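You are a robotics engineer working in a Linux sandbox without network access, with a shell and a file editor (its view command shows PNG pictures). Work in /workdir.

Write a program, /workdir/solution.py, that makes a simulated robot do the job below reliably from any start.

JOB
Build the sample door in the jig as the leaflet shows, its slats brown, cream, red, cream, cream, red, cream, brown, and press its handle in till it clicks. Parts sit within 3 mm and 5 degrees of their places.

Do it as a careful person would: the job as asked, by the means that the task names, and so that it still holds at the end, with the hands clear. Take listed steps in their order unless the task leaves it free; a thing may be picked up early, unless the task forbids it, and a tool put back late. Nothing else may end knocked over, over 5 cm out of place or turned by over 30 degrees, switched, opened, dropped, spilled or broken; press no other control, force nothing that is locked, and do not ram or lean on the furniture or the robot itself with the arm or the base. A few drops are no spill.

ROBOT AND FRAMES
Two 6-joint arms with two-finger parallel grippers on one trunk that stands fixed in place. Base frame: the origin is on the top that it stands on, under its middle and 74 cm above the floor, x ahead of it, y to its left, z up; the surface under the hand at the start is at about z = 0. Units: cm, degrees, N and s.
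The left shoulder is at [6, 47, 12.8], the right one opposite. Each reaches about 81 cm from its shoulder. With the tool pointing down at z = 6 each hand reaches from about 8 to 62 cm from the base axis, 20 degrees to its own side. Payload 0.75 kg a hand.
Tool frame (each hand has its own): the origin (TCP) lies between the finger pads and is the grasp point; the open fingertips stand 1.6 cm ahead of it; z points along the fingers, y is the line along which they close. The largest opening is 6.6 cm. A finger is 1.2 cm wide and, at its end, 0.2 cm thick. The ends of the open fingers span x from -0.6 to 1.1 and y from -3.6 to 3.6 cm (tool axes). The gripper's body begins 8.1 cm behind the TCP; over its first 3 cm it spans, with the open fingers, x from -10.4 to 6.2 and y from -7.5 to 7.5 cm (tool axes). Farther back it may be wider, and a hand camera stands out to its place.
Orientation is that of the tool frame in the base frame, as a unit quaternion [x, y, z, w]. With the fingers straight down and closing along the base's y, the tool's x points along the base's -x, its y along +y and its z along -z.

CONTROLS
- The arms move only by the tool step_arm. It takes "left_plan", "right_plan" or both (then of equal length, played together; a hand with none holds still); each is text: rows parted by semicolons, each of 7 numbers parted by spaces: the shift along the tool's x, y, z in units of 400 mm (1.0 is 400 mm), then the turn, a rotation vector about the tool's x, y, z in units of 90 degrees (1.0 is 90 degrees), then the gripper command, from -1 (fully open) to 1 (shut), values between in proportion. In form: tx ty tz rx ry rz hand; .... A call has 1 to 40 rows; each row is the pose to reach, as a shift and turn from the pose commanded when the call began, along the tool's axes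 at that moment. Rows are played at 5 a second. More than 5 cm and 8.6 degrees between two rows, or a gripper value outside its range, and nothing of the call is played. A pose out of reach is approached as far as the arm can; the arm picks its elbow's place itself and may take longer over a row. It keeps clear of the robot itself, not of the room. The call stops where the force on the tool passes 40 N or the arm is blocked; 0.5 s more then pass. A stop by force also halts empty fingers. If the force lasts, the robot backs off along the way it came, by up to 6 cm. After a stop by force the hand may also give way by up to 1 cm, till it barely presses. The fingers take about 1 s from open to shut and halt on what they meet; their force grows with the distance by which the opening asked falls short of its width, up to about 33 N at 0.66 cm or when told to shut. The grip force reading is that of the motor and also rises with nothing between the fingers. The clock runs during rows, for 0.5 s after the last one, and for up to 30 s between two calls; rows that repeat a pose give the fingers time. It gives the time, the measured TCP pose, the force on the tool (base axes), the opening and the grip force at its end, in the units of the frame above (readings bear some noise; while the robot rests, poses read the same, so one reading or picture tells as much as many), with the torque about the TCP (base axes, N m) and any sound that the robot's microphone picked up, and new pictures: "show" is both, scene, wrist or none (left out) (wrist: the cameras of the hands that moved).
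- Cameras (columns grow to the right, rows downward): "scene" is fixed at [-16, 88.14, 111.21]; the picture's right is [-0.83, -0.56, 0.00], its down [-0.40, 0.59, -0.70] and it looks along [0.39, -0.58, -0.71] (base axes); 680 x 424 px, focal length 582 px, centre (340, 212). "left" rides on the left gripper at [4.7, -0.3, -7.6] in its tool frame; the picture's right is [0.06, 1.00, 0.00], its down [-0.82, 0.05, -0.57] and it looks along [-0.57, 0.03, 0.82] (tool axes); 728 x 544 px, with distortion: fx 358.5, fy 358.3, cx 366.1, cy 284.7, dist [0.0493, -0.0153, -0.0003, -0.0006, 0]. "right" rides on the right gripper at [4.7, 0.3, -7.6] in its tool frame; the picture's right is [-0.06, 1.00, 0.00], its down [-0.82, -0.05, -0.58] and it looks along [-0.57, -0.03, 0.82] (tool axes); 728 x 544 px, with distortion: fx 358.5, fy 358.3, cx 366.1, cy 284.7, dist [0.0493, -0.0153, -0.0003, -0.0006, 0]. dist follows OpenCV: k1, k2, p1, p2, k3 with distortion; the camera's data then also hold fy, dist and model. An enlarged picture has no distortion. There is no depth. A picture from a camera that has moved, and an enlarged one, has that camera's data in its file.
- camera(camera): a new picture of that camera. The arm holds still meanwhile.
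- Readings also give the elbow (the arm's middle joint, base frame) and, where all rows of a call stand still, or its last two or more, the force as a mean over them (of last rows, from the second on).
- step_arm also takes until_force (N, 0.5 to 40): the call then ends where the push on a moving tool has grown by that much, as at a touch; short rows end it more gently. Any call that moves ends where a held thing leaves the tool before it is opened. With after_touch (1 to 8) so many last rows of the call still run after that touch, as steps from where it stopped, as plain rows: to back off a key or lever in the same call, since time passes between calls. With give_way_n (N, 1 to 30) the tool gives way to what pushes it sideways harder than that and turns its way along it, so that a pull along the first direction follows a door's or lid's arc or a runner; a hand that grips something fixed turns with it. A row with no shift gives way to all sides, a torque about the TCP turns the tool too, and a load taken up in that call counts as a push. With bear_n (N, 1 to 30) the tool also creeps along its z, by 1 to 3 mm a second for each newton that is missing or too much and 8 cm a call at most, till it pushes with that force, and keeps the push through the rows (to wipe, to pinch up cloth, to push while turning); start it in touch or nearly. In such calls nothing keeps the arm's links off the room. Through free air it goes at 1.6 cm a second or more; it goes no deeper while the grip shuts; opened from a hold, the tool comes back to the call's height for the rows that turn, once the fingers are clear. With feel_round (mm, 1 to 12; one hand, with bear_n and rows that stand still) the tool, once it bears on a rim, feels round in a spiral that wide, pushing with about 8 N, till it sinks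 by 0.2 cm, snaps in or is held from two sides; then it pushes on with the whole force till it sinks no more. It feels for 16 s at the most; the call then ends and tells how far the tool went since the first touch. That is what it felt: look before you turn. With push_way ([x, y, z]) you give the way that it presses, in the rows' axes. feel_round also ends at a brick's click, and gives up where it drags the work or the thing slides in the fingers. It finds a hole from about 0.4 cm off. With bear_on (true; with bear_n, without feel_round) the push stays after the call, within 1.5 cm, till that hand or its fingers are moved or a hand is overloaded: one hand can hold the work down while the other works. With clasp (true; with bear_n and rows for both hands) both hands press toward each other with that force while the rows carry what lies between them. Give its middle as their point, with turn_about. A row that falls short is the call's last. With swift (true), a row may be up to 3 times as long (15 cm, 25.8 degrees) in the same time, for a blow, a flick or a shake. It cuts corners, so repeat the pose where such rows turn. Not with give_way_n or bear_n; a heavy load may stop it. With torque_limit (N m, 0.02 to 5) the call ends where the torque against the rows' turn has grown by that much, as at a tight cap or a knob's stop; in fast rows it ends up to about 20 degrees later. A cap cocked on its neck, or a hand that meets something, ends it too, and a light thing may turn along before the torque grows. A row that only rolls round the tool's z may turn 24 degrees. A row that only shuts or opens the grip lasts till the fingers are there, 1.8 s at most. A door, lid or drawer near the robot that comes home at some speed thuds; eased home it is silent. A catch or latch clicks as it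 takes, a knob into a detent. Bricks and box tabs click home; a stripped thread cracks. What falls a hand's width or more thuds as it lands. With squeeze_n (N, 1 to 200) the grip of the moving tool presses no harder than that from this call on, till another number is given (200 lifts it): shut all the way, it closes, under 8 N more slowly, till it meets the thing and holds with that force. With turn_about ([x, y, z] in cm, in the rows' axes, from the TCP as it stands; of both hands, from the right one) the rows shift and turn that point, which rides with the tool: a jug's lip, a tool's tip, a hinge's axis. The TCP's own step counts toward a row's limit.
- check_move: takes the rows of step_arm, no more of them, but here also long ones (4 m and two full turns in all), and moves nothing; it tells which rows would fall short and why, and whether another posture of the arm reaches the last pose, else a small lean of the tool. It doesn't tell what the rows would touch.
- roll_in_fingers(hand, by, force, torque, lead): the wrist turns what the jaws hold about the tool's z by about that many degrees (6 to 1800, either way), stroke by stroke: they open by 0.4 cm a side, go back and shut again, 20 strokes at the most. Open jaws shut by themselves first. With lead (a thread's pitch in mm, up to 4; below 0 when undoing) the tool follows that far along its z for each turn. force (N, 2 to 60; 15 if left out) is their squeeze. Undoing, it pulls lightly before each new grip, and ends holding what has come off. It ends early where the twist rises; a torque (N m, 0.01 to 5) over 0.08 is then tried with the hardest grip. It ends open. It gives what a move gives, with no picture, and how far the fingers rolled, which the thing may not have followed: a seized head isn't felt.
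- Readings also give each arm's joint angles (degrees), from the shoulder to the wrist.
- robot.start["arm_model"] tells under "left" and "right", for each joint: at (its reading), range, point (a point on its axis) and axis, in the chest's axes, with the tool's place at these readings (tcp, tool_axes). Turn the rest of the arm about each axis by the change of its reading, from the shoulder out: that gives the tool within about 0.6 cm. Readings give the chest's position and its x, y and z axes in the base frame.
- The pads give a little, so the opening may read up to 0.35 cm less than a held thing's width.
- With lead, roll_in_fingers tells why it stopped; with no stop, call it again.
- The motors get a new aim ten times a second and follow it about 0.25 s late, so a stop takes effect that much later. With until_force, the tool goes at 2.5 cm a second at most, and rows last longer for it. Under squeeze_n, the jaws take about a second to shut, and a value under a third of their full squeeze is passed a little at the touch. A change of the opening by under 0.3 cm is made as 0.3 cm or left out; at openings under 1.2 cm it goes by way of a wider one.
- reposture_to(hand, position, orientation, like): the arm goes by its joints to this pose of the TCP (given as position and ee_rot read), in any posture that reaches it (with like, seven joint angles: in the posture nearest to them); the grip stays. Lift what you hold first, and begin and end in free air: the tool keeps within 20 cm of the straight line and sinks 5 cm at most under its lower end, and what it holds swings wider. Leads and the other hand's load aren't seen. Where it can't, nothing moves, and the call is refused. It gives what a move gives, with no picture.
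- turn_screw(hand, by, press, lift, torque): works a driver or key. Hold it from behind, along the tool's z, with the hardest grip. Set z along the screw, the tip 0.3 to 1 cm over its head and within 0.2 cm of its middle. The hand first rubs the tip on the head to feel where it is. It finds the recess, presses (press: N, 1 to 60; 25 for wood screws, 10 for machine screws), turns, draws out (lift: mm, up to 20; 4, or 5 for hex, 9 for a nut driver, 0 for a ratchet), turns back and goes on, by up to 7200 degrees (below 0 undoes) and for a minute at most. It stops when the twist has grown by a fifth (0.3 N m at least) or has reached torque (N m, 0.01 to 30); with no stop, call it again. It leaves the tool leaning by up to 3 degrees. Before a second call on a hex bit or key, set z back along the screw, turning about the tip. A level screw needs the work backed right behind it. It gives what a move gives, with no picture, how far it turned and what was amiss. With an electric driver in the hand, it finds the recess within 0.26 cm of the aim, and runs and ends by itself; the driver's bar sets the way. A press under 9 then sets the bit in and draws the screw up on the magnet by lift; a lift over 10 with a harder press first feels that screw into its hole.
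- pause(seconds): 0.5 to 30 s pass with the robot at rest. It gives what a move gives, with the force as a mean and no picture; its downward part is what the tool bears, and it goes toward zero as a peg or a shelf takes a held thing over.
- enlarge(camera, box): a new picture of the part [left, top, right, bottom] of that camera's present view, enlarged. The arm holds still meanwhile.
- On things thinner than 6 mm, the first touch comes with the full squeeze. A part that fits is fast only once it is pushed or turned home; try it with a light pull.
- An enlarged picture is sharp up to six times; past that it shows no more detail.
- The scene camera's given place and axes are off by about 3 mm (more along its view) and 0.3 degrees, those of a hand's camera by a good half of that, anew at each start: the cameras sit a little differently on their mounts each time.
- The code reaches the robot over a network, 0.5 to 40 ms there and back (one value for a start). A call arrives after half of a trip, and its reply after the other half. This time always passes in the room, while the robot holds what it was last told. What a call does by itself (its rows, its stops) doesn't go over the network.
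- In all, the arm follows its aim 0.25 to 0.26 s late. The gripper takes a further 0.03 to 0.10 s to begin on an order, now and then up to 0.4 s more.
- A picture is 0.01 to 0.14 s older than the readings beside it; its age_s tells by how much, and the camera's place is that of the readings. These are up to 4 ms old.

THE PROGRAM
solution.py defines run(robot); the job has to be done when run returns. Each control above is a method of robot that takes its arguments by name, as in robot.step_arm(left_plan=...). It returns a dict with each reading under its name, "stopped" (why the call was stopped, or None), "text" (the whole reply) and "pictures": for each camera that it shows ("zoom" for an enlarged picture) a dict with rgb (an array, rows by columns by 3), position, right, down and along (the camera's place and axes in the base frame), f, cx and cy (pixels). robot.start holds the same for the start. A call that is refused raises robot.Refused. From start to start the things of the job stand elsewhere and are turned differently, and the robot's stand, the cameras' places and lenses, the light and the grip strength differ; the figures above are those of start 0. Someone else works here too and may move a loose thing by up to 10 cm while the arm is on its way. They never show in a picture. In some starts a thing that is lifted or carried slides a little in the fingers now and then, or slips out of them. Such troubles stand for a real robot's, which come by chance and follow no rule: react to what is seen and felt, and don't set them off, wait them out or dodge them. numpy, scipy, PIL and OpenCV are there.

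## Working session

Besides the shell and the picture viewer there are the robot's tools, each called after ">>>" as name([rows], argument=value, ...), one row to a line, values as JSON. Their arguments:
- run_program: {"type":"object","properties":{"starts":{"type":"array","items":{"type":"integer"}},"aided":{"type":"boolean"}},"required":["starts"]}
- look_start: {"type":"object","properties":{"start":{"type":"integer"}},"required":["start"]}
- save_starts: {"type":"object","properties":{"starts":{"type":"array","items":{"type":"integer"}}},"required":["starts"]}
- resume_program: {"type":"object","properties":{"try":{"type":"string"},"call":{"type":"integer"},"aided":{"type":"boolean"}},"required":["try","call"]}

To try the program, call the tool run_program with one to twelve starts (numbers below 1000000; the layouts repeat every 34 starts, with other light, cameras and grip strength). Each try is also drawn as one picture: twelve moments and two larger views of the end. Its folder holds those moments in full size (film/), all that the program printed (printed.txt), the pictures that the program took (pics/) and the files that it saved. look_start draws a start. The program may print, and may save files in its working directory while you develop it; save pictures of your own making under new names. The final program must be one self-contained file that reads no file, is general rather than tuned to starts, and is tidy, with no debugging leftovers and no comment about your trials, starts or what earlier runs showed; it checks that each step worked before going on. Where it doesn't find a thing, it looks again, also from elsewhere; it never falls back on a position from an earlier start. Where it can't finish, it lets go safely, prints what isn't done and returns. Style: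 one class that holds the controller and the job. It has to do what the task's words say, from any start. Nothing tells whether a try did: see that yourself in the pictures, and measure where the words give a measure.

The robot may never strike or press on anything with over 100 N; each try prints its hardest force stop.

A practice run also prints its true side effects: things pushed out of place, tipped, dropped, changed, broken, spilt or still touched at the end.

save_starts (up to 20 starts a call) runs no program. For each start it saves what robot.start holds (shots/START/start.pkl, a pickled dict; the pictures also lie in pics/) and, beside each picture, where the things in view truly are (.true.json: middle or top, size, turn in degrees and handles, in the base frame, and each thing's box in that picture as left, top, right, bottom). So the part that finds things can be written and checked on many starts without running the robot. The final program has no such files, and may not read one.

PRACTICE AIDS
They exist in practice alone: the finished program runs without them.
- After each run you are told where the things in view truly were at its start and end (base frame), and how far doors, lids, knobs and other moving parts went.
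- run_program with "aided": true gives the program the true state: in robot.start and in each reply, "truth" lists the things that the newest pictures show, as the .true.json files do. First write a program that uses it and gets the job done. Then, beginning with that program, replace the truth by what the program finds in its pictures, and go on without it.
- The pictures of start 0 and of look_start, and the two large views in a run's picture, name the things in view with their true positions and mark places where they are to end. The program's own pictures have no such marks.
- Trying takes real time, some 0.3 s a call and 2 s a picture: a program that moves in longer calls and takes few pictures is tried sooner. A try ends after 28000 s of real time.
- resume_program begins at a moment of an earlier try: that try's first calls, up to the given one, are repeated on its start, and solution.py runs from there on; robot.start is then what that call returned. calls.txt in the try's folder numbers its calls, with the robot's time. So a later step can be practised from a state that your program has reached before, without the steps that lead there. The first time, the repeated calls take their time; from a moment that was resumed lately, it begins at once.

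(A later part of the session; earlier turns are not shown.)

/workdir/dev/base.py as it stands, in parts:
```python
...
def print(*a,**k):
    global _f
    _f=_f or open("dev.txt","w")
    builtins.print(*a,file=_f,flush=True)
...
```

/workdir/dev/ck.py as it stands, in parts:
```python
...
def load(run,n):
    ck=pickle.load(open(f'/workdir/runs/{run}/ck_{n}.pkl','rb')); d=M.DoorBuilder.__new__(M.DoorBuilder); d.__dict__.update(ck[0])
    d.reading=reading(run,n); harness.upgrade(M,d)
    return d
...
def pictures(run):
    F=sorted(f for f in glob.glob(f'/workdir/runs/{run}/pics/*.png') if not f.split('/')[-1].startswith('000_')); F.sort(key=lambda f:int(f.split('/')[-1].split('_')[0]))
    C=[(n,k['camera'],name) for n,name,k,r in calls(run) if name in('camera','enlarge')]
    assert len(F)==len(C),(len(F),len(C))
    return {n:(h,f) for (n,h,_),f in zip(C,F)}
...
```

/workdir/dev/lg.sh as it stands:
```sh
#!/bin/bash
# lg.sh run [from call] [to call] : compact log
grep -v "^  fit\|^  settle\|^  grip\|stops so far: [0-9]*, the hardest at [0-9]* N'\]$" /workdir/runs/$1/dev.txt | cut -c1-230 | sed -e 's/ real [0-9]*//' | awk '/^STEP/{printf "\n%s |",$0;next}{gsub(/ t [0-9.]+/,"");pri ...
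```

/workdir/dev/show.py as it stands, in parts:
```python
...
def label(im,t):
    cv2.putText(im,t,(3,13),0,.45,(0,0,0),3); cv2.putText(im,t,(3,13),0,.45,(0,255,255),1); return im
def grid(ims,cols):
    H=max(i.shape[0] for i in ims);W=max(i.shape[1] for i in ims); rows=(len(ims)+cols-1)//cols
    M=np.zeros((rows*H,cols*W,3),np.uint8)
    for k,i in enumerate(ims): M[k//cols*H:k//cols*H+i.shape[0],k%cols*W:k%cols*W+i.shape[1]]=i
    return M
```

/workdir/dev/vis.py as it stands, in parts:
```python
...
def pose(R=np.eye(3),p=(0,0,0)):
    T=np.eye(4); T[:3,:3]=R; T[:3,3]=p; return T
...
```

>>> run_program(starts=[83,84,85,86,87,88,89,90])

```text
start 83: the program ran to its end; ended at 1201 s after 722 calls; force stops 0; side effects: sd rail5 was dropped, not set down; sd stile0 was dropped, not set down; sd stile1 was dropped, not set down; picture: runs/035_start83/film.png
truly, at the start (base frame, cm): grooved oak stile middle [42.4, -33.9, 1.0], turned -85.0 degrees; grooved oak stile middle [34.7, -45.9, 1.0], turned -65.0 degrees; plain oak rail middle [21.2, -4.0, 1.5], turned 89.0 degrees; walnut slat middle [40.3, 35.9, 0.8], turned 90.0 degrees; maple slat middle [10.2, 11.9, 0.8], turned -102.0 degrees; cherry slat middle [28.5, 11.0, 0.8], turned 16.0 degrees; maple slat middle [44.0, 16.0, 0.8], turned 115.0 degrees; plain oak rail middle [13.4, -26.9, 1.5], turned 78.0 degrees; maple slat middle [50.1, 26.0, 0.8], turned -90.0 degrees; cherry slat middle [19.5, 29.1, 0.8], turned -79.0 degrees; maple slat middle [30.3, 24.7, 0.8], turned -105.0 degrees; walnut slat middle [35.9, 24.8, 0.8], turned -92.0 degrees; slotted oak rail middle [33.3, -25.9, 1.5], turned 5.0 degrees; brass carrying handle middle [51.4, -19.6, 0.7], turned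 138.0 degrees; leaflet middle [62.4, 28.0, 13.3], turned -90.0 degrees
truly, at the end (base frame, cm): grooved oak stile middle [36.0, -14.1, 12.8], turned -90.0 degrees; grooved oak stile middle [36.0, 4.1, 12.8], turned 90.0 degrees; plain oak rail middle [36.0, -5.0, 4.5], turned 90.0 degrees; walnut slat middle [40.3, 35.9, 0.8], turned 90.0 degrees; maple slat middle [36.0, -5.0, 11.6], turned -90.0 degrees; cherry slat middle [36.0, -5.0, 10.0], turned 90.0 degrees; maple slat middle [36.0, -5.1, 16.2], turned 90.0 degrees; plain oak rail middle [36.0, -5.1, 13.9], turned 90.0 degrees; maple slat middle [63.2, -1.1, 0.7], turned -45.0 degrees; cherry slat middle [36.0, -5.0, 17.8], turned -90.0 degrees; maple slat middle [36.0, -5.0, 8.4], turned 90.0 degrees; walnut slat middle [36.0, -5.0, 6.8], turned -90.0 degrees; slotted oak rail middle [33.3, -25.9, 1.5], turned 5.0 degrees; brass carrying handle middle [51.4, -19.6, 0.7], turned 138.0 degrees; leaflet middle [62.4, 28.0, 13.3], turned -90.0 degrees
Part 1: the right arm was stopped on its way.
Part 2: the stile isn't where it was.
Part 2: the right arm was stopped on its way.
Part 5: the right arm was stopped on its way.
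Part 8: the right arm was stopped on its way.
Part 8: the left hand has missed the rail.
Part 11: the left arm was stopped on its way.
Part 11: there is no grasp for the cream slat.
Part 11: there is no grasp for the cream slat.
Part 11: there is no grasp for the cream slat.
Part 11: there is no grasp for the cream slat.
Part 11: there is no grasp for the cream slat.
Part 11: there is no grasp for the cream slat.
Part 11: there is no grasp for the cream slat.
Part 11: there is no grasp for the cream slat.
Part 11: there is no grasp for the cream slat.
Part 11: there is no grasp for the cream slat.
Part 11: there is no grasp for the cream slat.
Part 11: there is no grasp for the cream slat.
Part 11: there is no grasp for the cream slat.
Part 11: there is no grasp for the cream slat.
Not done: the slat can't be brought into its place. Not in place: cream slat, brown slat, oak slotted rail, brass handle.

start 84: the program ran to its end; ended at 1380 s after 889 calls; force stops 0; side effects: none; picture: runs/035_start84/film.png
truly, at the start (base frame, cm): grooved oak stile middle [51.5, -31.6, 1.0], turned -96.0 degrees; grooved oak stile middle [50.0, -40.2, 1.0], turned -95.0 degrees; plain oak rail middle [19.9, -24.3, 1.5], turned 113.0 degrees; walnut slat middle [47.3, 18.8, 0.8], turned 4.0 degrees; maple slat middle [25.2, 41.9, 0.8], turned 172.0 degrees; cherry slat middle [48.5, 30.5, 0.8], turned -78.0 degrees; maple slat middle [37.9, 31.0, 0.8], turned -90.0 degrees; plain oak rail middle [26.5, -42.0, 1.5], turned 111.0 degrees; maple slat middle [55.0, 30.6, 0.8], turned -89.0 degrees; cherry slat middle [30.7, 17.1, 0.8], turned -80.0 degrees; maple slat middle [6.2, 18.0, 0.8], turned -38.0 degrees; walnut slat middle [41.5, 34.4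, 0.8], turned -86.0 degrees; slotted oak rail middle [57.1, -16.0, 1.5], turned -134.0 degrees; brass carrying handle middle [35.7, -18.3, 0.7], turned 25.0 degrees; leaflet middle [67.4, 33.0, 13.3], turned -90.0 degrees
truly, at the end (base frame, cm): grooved oak stile middle [41.0, 9.1, 12.8], turned 90.0 degrees; grooved oak stile middle [41.0, -9.1, 12.8], turned -90.0 degrees; plain oak rail middle [41.0, 0.0, 13.9], turned 90.0 degrees; walnut slat middle [41.0, 0.0, 20.9], turned -90.0 degrees; maple slat middle [41.0, 0.0, 8.4], turned 90.0 degrees; cherry slat middle [41.0, 0.0, 17.7], turned -90.0 degrees; maple slat middle [41.0, 0.0, 11.6], turned 90.0 degrees; plain oak rail middle [41.0, 0.0, 4.5], turned 90.0 degrees; maple slat middle [41.0, 0.0, 19.3], turned 90.0 degrees; cherry slat middle [41.0, 0.0, 10.0], turned 90.0 degrees; maple slat middle [41.0, 0.0, 16.2], turned 90.0 degrees; walnut slat middle [41.0, 0.0, 6.8], turned 90.0 degrees; slotted oak rail middle [41.0, 0.0, 23.2], turned -90.0 degrees; brass carrying handle middle [41.0, 0.0, 25.9], turned 90.0 degrees; leaflet middle [67.4, 33.0, 13.3], turned -90.0 degrees
Part 3: the left arm was stopped on its way.
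Part 3: the right hand doesn't get to the rail.
Part 3: the right hand doesn't get to the rail.
Part 3: the right hand doesn't get to the rail.
Part 3: the right hand doesn't get to the rail.
Part 6: the left arm was stopped on its way.
Part 9: the left arm was stopped on its way.
Part 11: the left arm was stopped on its way.
Part 13: the left arm was stopped on its way.
The door is built and its handle has clicked in.
The tops of the stiles are within 1.5 mm of their places.

start 85: the program ran to its end; ended at 1225 s after 809 calls; force stops 0; side effects: sd top10 was dropped, not set down; sd rail5 was dropped, not set down; sd stile0 was dropped, not set down; picture: runs/035_start85/film.png
truly, at the start (base frame, cm): grooved oak stile middle [49.2, -32.9, 1.0], turned -68.0 degrees; grooved oak stile middle [42.3, -46.5, 1.0], turned -109.0 degrees; plain oak rail middle [6.9, -14.7, 1.5], turned 154.0 degrees; walnut slat middle [24.0, 34.2, 0.8], turned -82.0 degrees; maple slat middle [22.1, 14.5, 0.8], turned 89.0 degrees; cherry slat middle [35.1, 16.1, 0.8], turned -6.0 degrees; maple slat middle [35.3, 24.1, 0.8], turned -157.0 degrees; plain oak rail middle [19.7, -40.2, 1.5], turned 91.0 degrees; maple slat middle [48.2, 20.2, 0.8], turned 89.0 degrees; cherry slat middle [16.5, 30.3, 0.8], turned 74.0 degrees; walnut slat middle [50.3, -3.3, 0.8], turned 87.0 degrees; slotted oak rail middle [57.1, -10.3, 1.5], turned -109.0 degrees; brass carrying handle middle [29.3, -19.3, 0.8], turned -89.0 degrees; leaflet middle [62.7, 27.3, 13.3], turned -90.0 degrees
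truly, at the end (base frame, cm): grooved oak stile middle [36.0, -14.1, 12.8], turned -90.0 degrees; grooved oak stile middle [36.0, 4.1, 12.8], turned 90.0 degrees; plain oak rail middle [36.0, -5.0, 13.9], turned 90.0 degrees; walnut slat middle [36.0, -5.0, 6.8], turned 90.0 degrees; maple slat middle [36.0, -5.0, 8.4], turned -90.0 degrees; cherry slat middle [36.0, -5.0, 17.7], turned -90.0 degrees; maple slat middle [36.0, -5.0, 11.6], turned -90.0 degrees; plain oak rail middle [36.0, -5.0, 4.5], turned -90.0 degrees; maple slat middle [36.0, -5.0, 16.2], turned -90.0 degrees; cherry slat middle [36.0, -5.0, 10.0], turned 90.0 degrees; maple slat middle [36.0, -5.0, 19.3], turned -90.0 degrees; walnut slat middle [36.0, -5.0, 20.9], turned 90.0 degrees; slotted oak rail middle [36.0, -4.9, 23.2], turned -90.0 degrees; brass carrying handle middle [36.0, -4.9, 25.9], turned 89.0 degrees; leaflet middle [62.9, 27.4, 13.3], turned -89.0 degrees
Part 2: the right arm was stopped on its way.
Part 3: the left arm was stopped on its way.
Part 5: the right arm was stopped on its way.
Part 10: the left arm was stopped on its way.
Part 11: the left arm was stopped on its way.
Part 13: the right arm was stopped on its way.
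The door is built and its handle has clicked in.
The tops of the stiles are within 1.0 mm of their places.

start 86: the program ran to its end; ended at 1307 s after 831 calls; force stops 13, the hardest at 51 N; side effects: none; picture: runs/035_start86/film.png
truly, at the start (base frame, cm): grooved oak stile middle [42.3, -40.1, 1.0], turned -78.0 degrees; grooved oak stile middle [50.6, -51.1, 1.0], turned -72.0 degrees; plain oak rail middle [14.2, -18.2, 1.5], turned -180.0 degrees; walnut slat middle [45.0, 23.7, 0.8], turned -81.0 degrees; maple slat middle [27.6, 7.0, 0.8], turned -87.0 degrees; cherry slat middle [49.7, 17.8, 0.8], turned -92.0 degrees; maple slat middle [33.0, 18.7, 0.8], turned 80.0 degrees; plain oak rail middle [11.5, -31.1, 1.5], turned -53.0 degrees; maple slat middle [54.5, 29.6, 0.8], turned -95.0 degrees; cherry slat middle [22.1, 33.2, 0.8], turned -137.0 degrees; maple slat middle [15.7, 9.3, 0.8], turned 120.0 degrees; walnut slat middle [58.3, -1.4, 0.8], turned 174.0 degrees; slotted oak rail middle [57.9, -14.5, 1.5], turned 104.0 degrees; brass carrying handle middle [28.6, -12.5, 0.7], turned -54.0 degrees; leaflet middle [67.3, 23.5, 13.3], turned -90.0 degrees
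truly, at the end (base frame, cm): grooved oak stile middle [41.0, -0.9, 12.8], turned 90.0 degrees; grooved oak stile middle [41.0, -19.1, 12.8], turned -90.0 degrees; plain oak rail middle [41.0, -10.0, 13.9], turned -90.0 degrees; walnut slat middle [41.0, -10.0, 6.8], turned 90.0 degrees; maple slat middle [41.0, -10.0, 8.4], turned 90.0 degrees; cherry slat middle [41.0, -10.0, 17.8], turned -90.0 degrees; maple slat middle [41.0, -10.0, 16.2], turned -90.0 degrees; plain oak rail middle [41.0, -10.0, 4.5], turned 90.0 degrees; maple slat middle [28.3, -19.6, 0.9], turned -50.0 degrees; cherry slat middle [41.0, -10.0, 10.0], turned 90.0 degrees; maple slat middle [41.0, -10.0, 11.6], turned 90.0 degrees; walnut slat middle [14.1, -5.1, 0.7], turned 9.0 degrees; slotted oak rail middle [57.9, -14.5, 1.5], turned 104.0 degrees; brass carrying handle middle [28.5, -12.5, 0.7], turned -54.0 degrees
Part 1: the right arm was stopped on its way.
Part 2: the right arm was stopped on its way.
Part 5: the right arm was stopped on its way.
Part 8: the rail has slipped out of the right hand.
Part 8: the right arm was stopped on its way.
Part 11: the right arm was stopped on its way.
Part 11: the right hand was stopped at the slat.
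Part 11: the right hand was stopped at the slat.
Part 11: the right hand was stopped at the slat.
Part 11: the right hand was stopped at the slat.
Part 11: the right hand was stopped at the slat.
Part 11: the right hand was stopped at the slat.
Part 11: the right hand was stopped at the slat.
Part 11: the fingers have no room at the slat.
Part 11: the right hand was stopped at the slat.
Part 11: the right hand was stopped at the slat.
Part 11: the right hand was stopped at the slat.
Part 11: the right hand was stopped at the slat.
Part 11: the right hand was stopped at the slat.
Part 11: the right hand was stopped at the slat.
Not done: the slat can't be brought into its place. Not in place: cream slat, brown slat, oak slotted rail, brass handle.

start 87: the program ran to its end; ended at 1415 s after 922 calls; force stops 0; side effects: sd stile1 was dropped, not set down; sd rail5 was dropped, not set down; sd rail0 was dropped, not set down; picture: runs/035_start87/film.png
truly, at the start (base frame, cm): grooved oak stile middle [44.9, -27.8, 1.0], turned -105.0 degrees; grooved oak stile middle [48.9, -41.8, 1.0], turned -85.0 degrees; plain oak rail middle [25.3, 11.7, 1.5], turned 10.0 degrees; walnut slat middle [38.1, 28.4, 0.8], turned -84.0 degrees; maple slat middle [24.6, 30.1, 0.8], turned -89.0 degrees; cherry slat middle [48.4, 18.9, 0.8], turned 94.0 degrees; maple slat middle [9.8, 14.0, 0.8], turned -89.0 degrees; plain oak rail middle [17.9, -27.3, 1.5], turned 52.0 degrees; maple slat middle [53.2, 33.3, 0.8], turned -96.0 degrees; cherry slat middle [27.9, 33.9, 0.8], turned -91.0 degrees; maple slat middle [32.8, 26.5, 0.8], turned -89.0 degrees; walnut slat middle [44.3, 30.8, 0.8], turned -92.0 degrees; slotted oak rail middle [56.0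, 0.5, 1.5], turned -88.0 degrees; brass carrying handle middle [15.6, -2.1, 0.7], turned -58.0 degrees
truly, at the end (base frame, cm): grooved oak stile middle [41.0, -9.1, 12.8], turned -90.0 degrees; grooved oak stile middle [41.0, 9.1, 12.8], turned 90.0 degrees; plain oak rail middle [41.0, -0.1, 13.9], turned -90.0 degrees; walnut slat middle [41.0, 0.0, 6.8], turned 90.0 degrees; maple slat middle [41.0, 0.0, 8.4], turned -90.0 degrees; cherry slat middle [41.0, 0.0, 10.0], turned -90.0 degrees; maple slat middle [41.0, 0.0, 16.2], turned -90.0 degrees; plain oak rail middle [41.0, 0.0, 4.5], turned 90.0 degrees; maple slat middle [41.0, -0.1, 19.3], turned -90.0 degrees; cherry slat middle [41.0, 0.0, 17.7], turned -90.0 degrees; maple slat middle [41.0, -0.1, 11.6], turned 90.0 degrees; walnut slat middle [41.0, -0.1, 20.9], turned 90.0 degrees; slotted oak rail middle [41.0, 0.0, 23.2], turned -90.0 degrees; brass carrying handle middle [41.0, 0.0, 25.9], turned 90.0 degrees
Part 1: the stile has slipped out of the right hand.
Part 1: the right arm was stopped on its way.
Part 3: the right arm was stopped on its way.
Part 3: the rail isn't where it was.
Part 4: the right arm was stopped on its way.
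Part 6: the left arm was stopped on its way.
Part 8: the left arm was stopped on its way.
Part 11: the left arm was stopped on its way.
Part 13: the right arm was stopped on its way.
The door is built and its handle has clicked in.
The tops of the stiles are within 1.3 mm of their places.

start 88: the program ran to its end; ended at 1446 s after 889 calls; force stops 0; side effects: sd top10 was dropped, not set down; sd handle was dropped, not set down; sd stile1 was dropped, not set down; picture: runs/035_start88/film.png
truly, at the start (base frame, cm): grooved oak stile middle [34.5, -38.1, 1.0], turned -81.0 degrees; grooved oak stile middle [42.8, -48.0, 1.0], turned -92.0 degrees; plain oak rail middle [18.7, -21.7, 1.5], turned 104.0 degrees; walnut slat middle [49.0, 31.1, 0.8], turned -82.0 degrees; maple slat middle [38.7, 8.2, 0.8], turned 13.0 degrees; cherry slat middle [63.5, -1.1, 0.8], turned 3.0 degrees; maple slat middle [35.6, 23.1, 0.8], turned -87.0 degrees; plain oak rail middle [34.7, -57.5, 1.5], turned 18.0 degrees; maple slat middle [54.2, 18.2, 0.8], turned -85.0 degrees; cherry slat middle [19.6, 18.4, 0.8], turned -82.0 degrees; maple slat middle [27.9, 21.3, 0.8], turned 79.0 degrees; walnut slat middle [40.0, 24.4, 0.8], turned -94.0 degrees; slotted oak rail middle [65.5, -12.8, 1.5], turned -102.0 degrees; brass carrying handle middle [26.7, -5.6, 0.7], turned 120.0 degrees; leaflet middle [67.4, 23.0, 13.3], turned -90.0 degrees
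truly, at the end (base frame, cm): grooved oak stile middle [41.0, -19.1, 12.8], turned -90.0 degrees; grooved oak stile middle [41.0, -0.9, 12.8], turned 90.0 degrees; plain oak rail middle [41.0, -10.0, 13.9], turned -90.0 degrees; walnut slat middle [41.0, -10.0, 20.9], turned -90.0 degrees; maple slat middle [41.0, -10.0, 19.3], turned -90.0 degrees; cherry slat middle [41.0, -10.0, 10.0], turned -90.0 degrees; maple slat middle [41.0, -10.0, 8.4], turned -90.0 degrees; plain oak rail middle [41.0, -10.0, 4.5], turned 90.0 degrees; maple slat middle [41.0, -10.0, 11.6], turned -90.0 degrees; cherry slat middle [41.0, -10.0, 17.7], turned 90.0 degrees; maple slat middle [41.0, -10.0, 16.2], turned -90.0 degrees; walnut slat middle [41.0, -10.0, 6.8], turned -90.0 degrees; slotted oak rail middle [41.0, -10.1, 23.2], turned 90.0 degrees; brass carrying handle middle [41.0, -10.1, 25.9], turned -91.0 degrees
Part 1: the right arm was stopped on its way.
Part 3: the right arm was stopped on its way.
Part 3: the right arm was stopped on its way.
Part 6: the right arm was stopped on its way.
Part 8: the right arm was stopped on its way.
Part 10: the left arm was stopped on its way.
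Part 12: the right arm was stopped on its way.
Part 13: the right arm was stopped on its way.
Part 14: the right arm was stopped on its way.
Part 14: the right arm was stopped on its way.
The door is built and its handle has clicked in.
Squaring the door: the door isn't made out in its jig.
The tops of the stiles are within 1.2 mm of their places.

start 89: the program ran to its end; ended at 1345 s after 883 calls; force stops 0; side effects: none; picture: runs/035_start89/film.png
truly, at the start (base frame, cm): grooved oak stile middle [41.8, -35.5, 1.0], turned -83.0 degrees; grooved oak stile middle [39.9, -46.3, 1.0], turned -98.0 degrees; plain oak rail middle [27.9, -7.5, 1.5], turned 108.0 degrees; walnut slat middle [45.9, 21.8, 0.8], turned -86.0 degrees; maple slat middle [13.4, 27.2, 0.8], turned 59.0 degrees; cherry slat middle [33.3, 14.7, 0.8], turned 179.0 degrees; maple slat middle [16.1, 9.4, 0.8], turned -93.0 degrees; plain oak rail middle [43.6, -26.8, 1.5], turned 8.0 degrees; maple slat middle [57.2, -6.8, 0.8], turned -170.0 degrees; cherry slat middle [27.6, 37.0, 0.8], turned -85.0 degrees; maple slat middle [33.5, 27.4, 0.8], turned -83.0 degrees; walnut slat middle [39.1, 25.7, 0.8], turned -94.0 degrees; slotted oak rail middle [15.4, -13.7, 1.5], turned -79.0 degrees; brass carrying handle middle [18.1, -37.1, 0.7], turned 85.0 degrees; leaflet middle [61.7, 28.7, 13.3], turned -84.0 degrees
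truly, at the end (base frame, cm): grooved oak stile middle [41.0, -14.1, 12.8], turned -90.0 degrees; grooved oak stile middle [41.0, 4.1, 12.8], turned 90.0 degrees; plain oak rail middle [41.0, -5.0, 13.9], turned 90.0 degrees; walnut slat middle [41.0, -5.0, 20.9], turned 90.0 degrees; maple slat middle [41.0, -5.0, 8.4], turned 90.0 degrees; cherry slat middle [41.0, -5.0, 10.0], turned 90.0 degrees; maple slat middle [41.0, -5.0, 16.2], turned 90.0 degrees; plain oak rail middle [41.0, -5.0, 4.5], turned -90.0 degrees; maple slat middle [41.0, -5.0, 19.3], turned 90.0 degrees; cherry slat middle [41.0, -5.0, 17.7], turned -90.0 degrees; maple slat middle [41.0, -5.0, 11.6], turned 90.0 degrees; walnut slat middle [41.0, -5.0, 6.8], turned -90.0 degrees; slotted oak rail middle [41.0, -5.0, 23.2], turned -90.0 degrees; brass carrying handle middle [41.1, -5.0, 25.9], turned 90.0 degrees; leaflet middle [61.7, 28.7, 13.3], turned -84.0 degrees
Part 3: the right arm was stopped on its way.
Part 5: the right hand has missed the slat.
Part 6: the left arm was stopped on its way.
Part 8: the right arm was stopped on its way.
Part 8: the left arm was stopped on its way.
Part 9: the left arm was stopped on its way.
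Part 9: the left hand doesn't get to the slat.
Part 12: the right arm was stopped on its way.
The door is built and its handle has clicked in.
The tops of the stiles are within 1.4 mm of their places.

start 90: the program ran to its end; ended at 1440 s after 906 calls; force stops 0; side effects: sd handle was dropped, not set down; sd stile0 was dropped, not set down; sd top10 was dropped, not set down; picture: runs/035_start90/film.png
truly, at the start (base frame, cm): grooved oak stile middle [42.5, -33.1, 1.0], turned -72.0 degrees; grooved oak stile middle [40.3, -50.7, 1.0], turned -88.0 degrees; plain oak rail middle [41.6, 8.6, 1.5], turned -4.0 degrees; walnut slat middle [46.3, 22.0, 0.8], turned -83.0 degrees; maple slat middle [38.3, 26.3, 0.8], turned -83.0 degrees; cherry slat middle [50.8, 21.0, 0.8], turned -90.0 degrees; maple slat middle [12.1, 22.7, 0.8], turned -98.0 degrees; plain oak rail middle [10.9, -24.8, 1.5], turned -114.0 degrees; maple slat middle [54.6, 22.9, 0.8], turned -92.0 degrees; cherry slat middle [19.7, 27.0, 0.8], turned 102.0 degrees; maple slat middle [22.9, -3.2, 0.8], turned -28.0 degrees; walnut slat middle [25.7, 14.5, 0.8], turned 178.0 degrees; slotted oak rail middle [26.0, -15.7, 1.5], turned -24.0 degrees; brass carrying handle middle [53.4, -20.1, 0.7], turned -99.0 degrees; leaflet middle [67.2, 22.6, 13.3], turned -89.0 degrees
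truly, at the end (base frame, cm): grooved oak stile middle [41.0, -19.1, 12.8], turned -90.0 degrees; grooved oak stile middle [41.0, -0.9, 12.8], turned 90.0 degrees; plain oak rail middle [41.0, -10.0, 4.5], turned -90.0 degrees; walnut slat middle [41.0, -10.0, 6.8], turned -90.0 degrees; maple slat middle [41.0, -9.9, 19.3], turned -90.0 degrees; cherry slat middle [41.0, -9.9, 17.7], turned 90.0 degrees; maple slat middle [41.0, -10.0, 8.4], turned 90.0 degrees; plain oak rail middle [41.0, -10.0, 13.9], turned 90.0 degrees; maple slat middle [41.0, -10.0, 16.2], turned -90.0 degrees; cherry slat middle [41.0, -10.0, 10.0], turned 90.0 degrees; maple slat middle [41.0, -10.0, 11.6], turned 90.0 degrees; walnut slat middle [41.0, -9.9, 20.9], turned 90.0 degrees; slotted oak rail middle [41.0, -9.9, 23.2], turned -90.0 degrees; brass carrying handle middle [41.0, -9.9, 25.9], turned 89.0 degrees
Part 2: the right arm was stopped on its way.
Part 4: the left arm was stopped on its way.
Part 6: the right arm was stopped on its way.
Part 11: the left arm was stopped on its way.
Part 13: the right arm was stopped on its way.
Part 14: the right arm was stopped on its way.
The door is built and its handle has clicked in.
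The tops of the stiles are within 0.9 mm of their places.
```

```bash
cd /workdir; for r in runs/00* runs/01* runs/02[0-5]*; do rm -rf $r/pics $r/fits $r/film; done; du -sh runs; dev/lg.sh 035_start86 | cut -c1-420 | grep -n "" | sed -n '1p;58,72p'
```

```text
41G	runs
1: step_aside ['right'] call 16; inspect ['slat'] call 43; examine [] call 56;   trace locate slat 1.02 0 129.0 0.97 0.87 [0.44 0.97 0.97] [58.33 -1.07  0.47] [-0.01  0.02  1.  ];   trace locate slat 1.02 0 128.0 0.41 0.35 [0.43 0.97 0.97] [58.27 -1.19  0.45] [-0.16 -0.    0.99];   trace locate slat 1.01 0 129.0 0.98 0.87 [0.44 0.97 0.97] [58.32 -1.06  0.45] [-0.01  0.01  1.  ];   trace locate slat 1.01 0 129.0 0.98 0.
58:STEP 10 left call 674 t 1085.2 | hand_over ['left'] call 675; step_aside ['right'] call 675;
59:STEP 10 right call 689 t 1109.1 | watch ['slat'] call 690;   DROP slat call 692 [ 30. -16.  20.] [-0.8 -0.5 -0.3] jig [ 41. -10.];   note ['heard: thud']; PRINT Part 11: the right arm was stopped on its way.;
60:STEP 10 None call 696 t 1120.6 | inspect ['slat'] call 696; examine [] call 700;   trace locate slat 1.05 0 146.0 0.65 0.31 [0.95 0.94 0.92] [ 28.26 -19.68   0.88] [-0.    0.5   0.87];   trace locate slat 1.05 0 151.0 0.99 0.89 [0.95 0.94 0.93] [ 28.47 -19.53   0.93] [ 0.   -0.58  0.81];   trace locate slat 1.04 0 151.0 0.98 0.9 [0.95 0.94 0.93] [ 28.47 -19.53   0.93] [-0.    0.58  0.81];   trace locate slat 1.04 0 1
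61:STEP 10 None call 712 t 1147.8 | pick ['slat'] call 712;   STOP right call 719 [ 21.   5. 142.  83.  36.  -8.] [ 32. -25.   2.] stopped in row 4 (right hand): the force on the tool passed its limit at 44 N (the readings are from after the stop); the commanded pose is now the measured on; PRINT Part 11: the right hand was stopped at the slat.;
62:STEP 10 None call 721 t 1162.9 | pick ['slat'] call 721;   STOP right call 730 [ 82.  13. 128. -60.  51.   6.] [ 23. -15.   2.] stopped in row 4 (right hand): the force on the tool passed its limit at 42 N (the readings are from after the stop); the commanded pose is now the measured on; PRINT Part 11: the right hand was stopped at the slat.;
63:STEP 10 None call 732 t 1179.3 | pick ['slat'] call 732;   STOP right call 738 [ 81.  16. 128. -62.  59.   6.] [ 26. -18.   2.] stopped in row 4 (right hand): the force on the tool passed its limit at 47 N (the readings are from after the stop); the commanded pose is now the measured on; PRINT Part 11: the right hand was stopped at the slat.;
64:STEP 10 None call 740 t 1188.6 | pick ['slat'] call 740;   STOP right call 748 [ 68.   2. 141. -71.  18.   5.] [ 24. -16.   3.] stopped in row 4 (right hand): the force on the tool passed its limit at 42 N (the readings are from after the stop); the commanded pose is now the measured on; PRINT Part 11: the right hand was stopped at the slat.;
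65:STEP 10 None call 750 t 1199.7 | pick ['slat'] call 750;   STOP right call 757 [ 72.   4. 138. -66.  32.   3.] [ 25. -18.   3.] stopped in row 4 (right hand): the force on the tool passed its limit at 45 N (the readings are from after the stop); the commanded pose is now the measured on; PRINT Part 11: the right hand was stopped at the slat.;
66:STEP 10 None call 759 t 1209.7 | pick ['slat'] call 759;   STOP right call 765 [ 80.  16. 127. -60.  59.   5.] [ 26. -18.   2.] stopped in row 4 (right hand): the force on the tool passed its limit at 45 N (the readings are from after the stop); the commanded pose is now the measured on; PRINT Part 11: the right hand was stopped at the slat.;
67:STEP 10 None call 767 t 1219.4 | pick ['slat'] call 767; PRINT Part 11: the fingers have no room at the slat.;
68:STEP 10 None call 770 t 1222.8 | pick ['slat'] call 770;   STOP right call 780 [ 17.   9. 139.  77.  45.  -5.] [ 32. -25.   2.] stopped in row 4 (right hand): the force on the tool passed its limit at 44 N (the readings are from after the stop); the commanded pose is now the measured on; PRINT Part 11: the right hand was stopped at the slat.;
69:STEP 10 None call 782 t 1240.2 | pick ['slat'] call 782;   STOP right call 791 [ 17.   9. 139.  77.  45.  -5.] [ 32. -25.   2.] stopped in row 4 (right hand): the force on the tool passed its limit at 41 N (the readings are from after the stop); the commanded pose is now the measured on; PRINT Part 11: the right hand was stopped at the slat.;
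70:STEP 10 None call 793 t 1251.6 | pick ['slat'] call 793;   STOP right call 799 [ 16.   9. 139.  79.  45.  -7.] [ 32. -25.   2.] stopped in row 4 (right hand): the force on the tool passed its limit at 50 N (the readings are from after the stop); the commanded pose is now the measured on; PRINT Part 11: the right hand was stopped at the slat.;
71:STEP 10 None call 801 t 1260.4 | pick ['slat'] call 801;   STOP right call 808 [ 12.  13. 142.  89.  52. -27.] [ 32. -25.   2.] stopped in row 4 (right hand): the force on the tool passed its limit at 49 N (the readings are from after the stop); the commanded pose is now the measured on; PRINT Part 11: the right hand was stopped at the slat.;
72:STEP 10 None call 810 t 1270.6 | pick ['slat'] call 810;   STOP right call 817 [  71.    2.  146. -109.   23.   46.] [ 23. -16.   3.] stopped in row 4 (right hand): the force on the tool passed its limit at 40 N (the readings are from after the stop); the commanded pose is now the measu; PRINT Part 11: the right hand was stopped at the slat.;
```

```bash
cd /workdir; du -sh runs/* | sort -h | tail -3; du -sh runs/035_start86/*/ ; du -ch runs/035_start86/ck_* | tail -1; du -ch runs/035_start86/fits/*.pkl | tail -1; cd dev; python - <<'EOF'
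from ck import *
run='035_start86'; P=pictures(run); ks=[k for k in sorted(P) if 698<k<735]; print(ks)
ims=[show.label(cv2.resize(cv2.imread(P[k][1]),(480,360)),str(k)) for k in ks[:9]]
cv2.imwrite('/tmp/m1.png',show.grid(ims,3)); d=load(run,712); print({k:f.pose[:3,3] for k,f in d.fixtures.items()}); print([(p.kind,p.stuff,p.pose[:3,3],p.pose[2,:3]) for p in d.loose])
EOF
```

```text
1.2G	runs/029_start67
1.4G	runs/029_start69
1.5G	runs/029_start65
3.5M	runs/035_start86/film/
59M	runs/035_start86/fits/
151M	runs/035_start86/pics/
834M	total
15M	total
[700, 702, 704, 706, 709, 715, 718, 724, 729, 734]
{'leaflet': array([57.57, 23.58, -0.  ]), 'stand': array([ 27.38, -27.07,   0.  ])}
[('slotted rail', 'oak', array([ 57.75, -14.19,   1.5 ]), array([0., 0., 1.])), ('handle', 'brass', array([ 28.63, -12.36,   0.67]), array([ 0.  ,  1.  , -0.03])), ('slat', 'brown', array([14.18, -5.39,  0.8 ]), array([0., 0., 1.])), ('slat', 'cream', array([ 28.44, -19.54,   0.84]), array([-0.  ,  0.58,  0.81]))]
```

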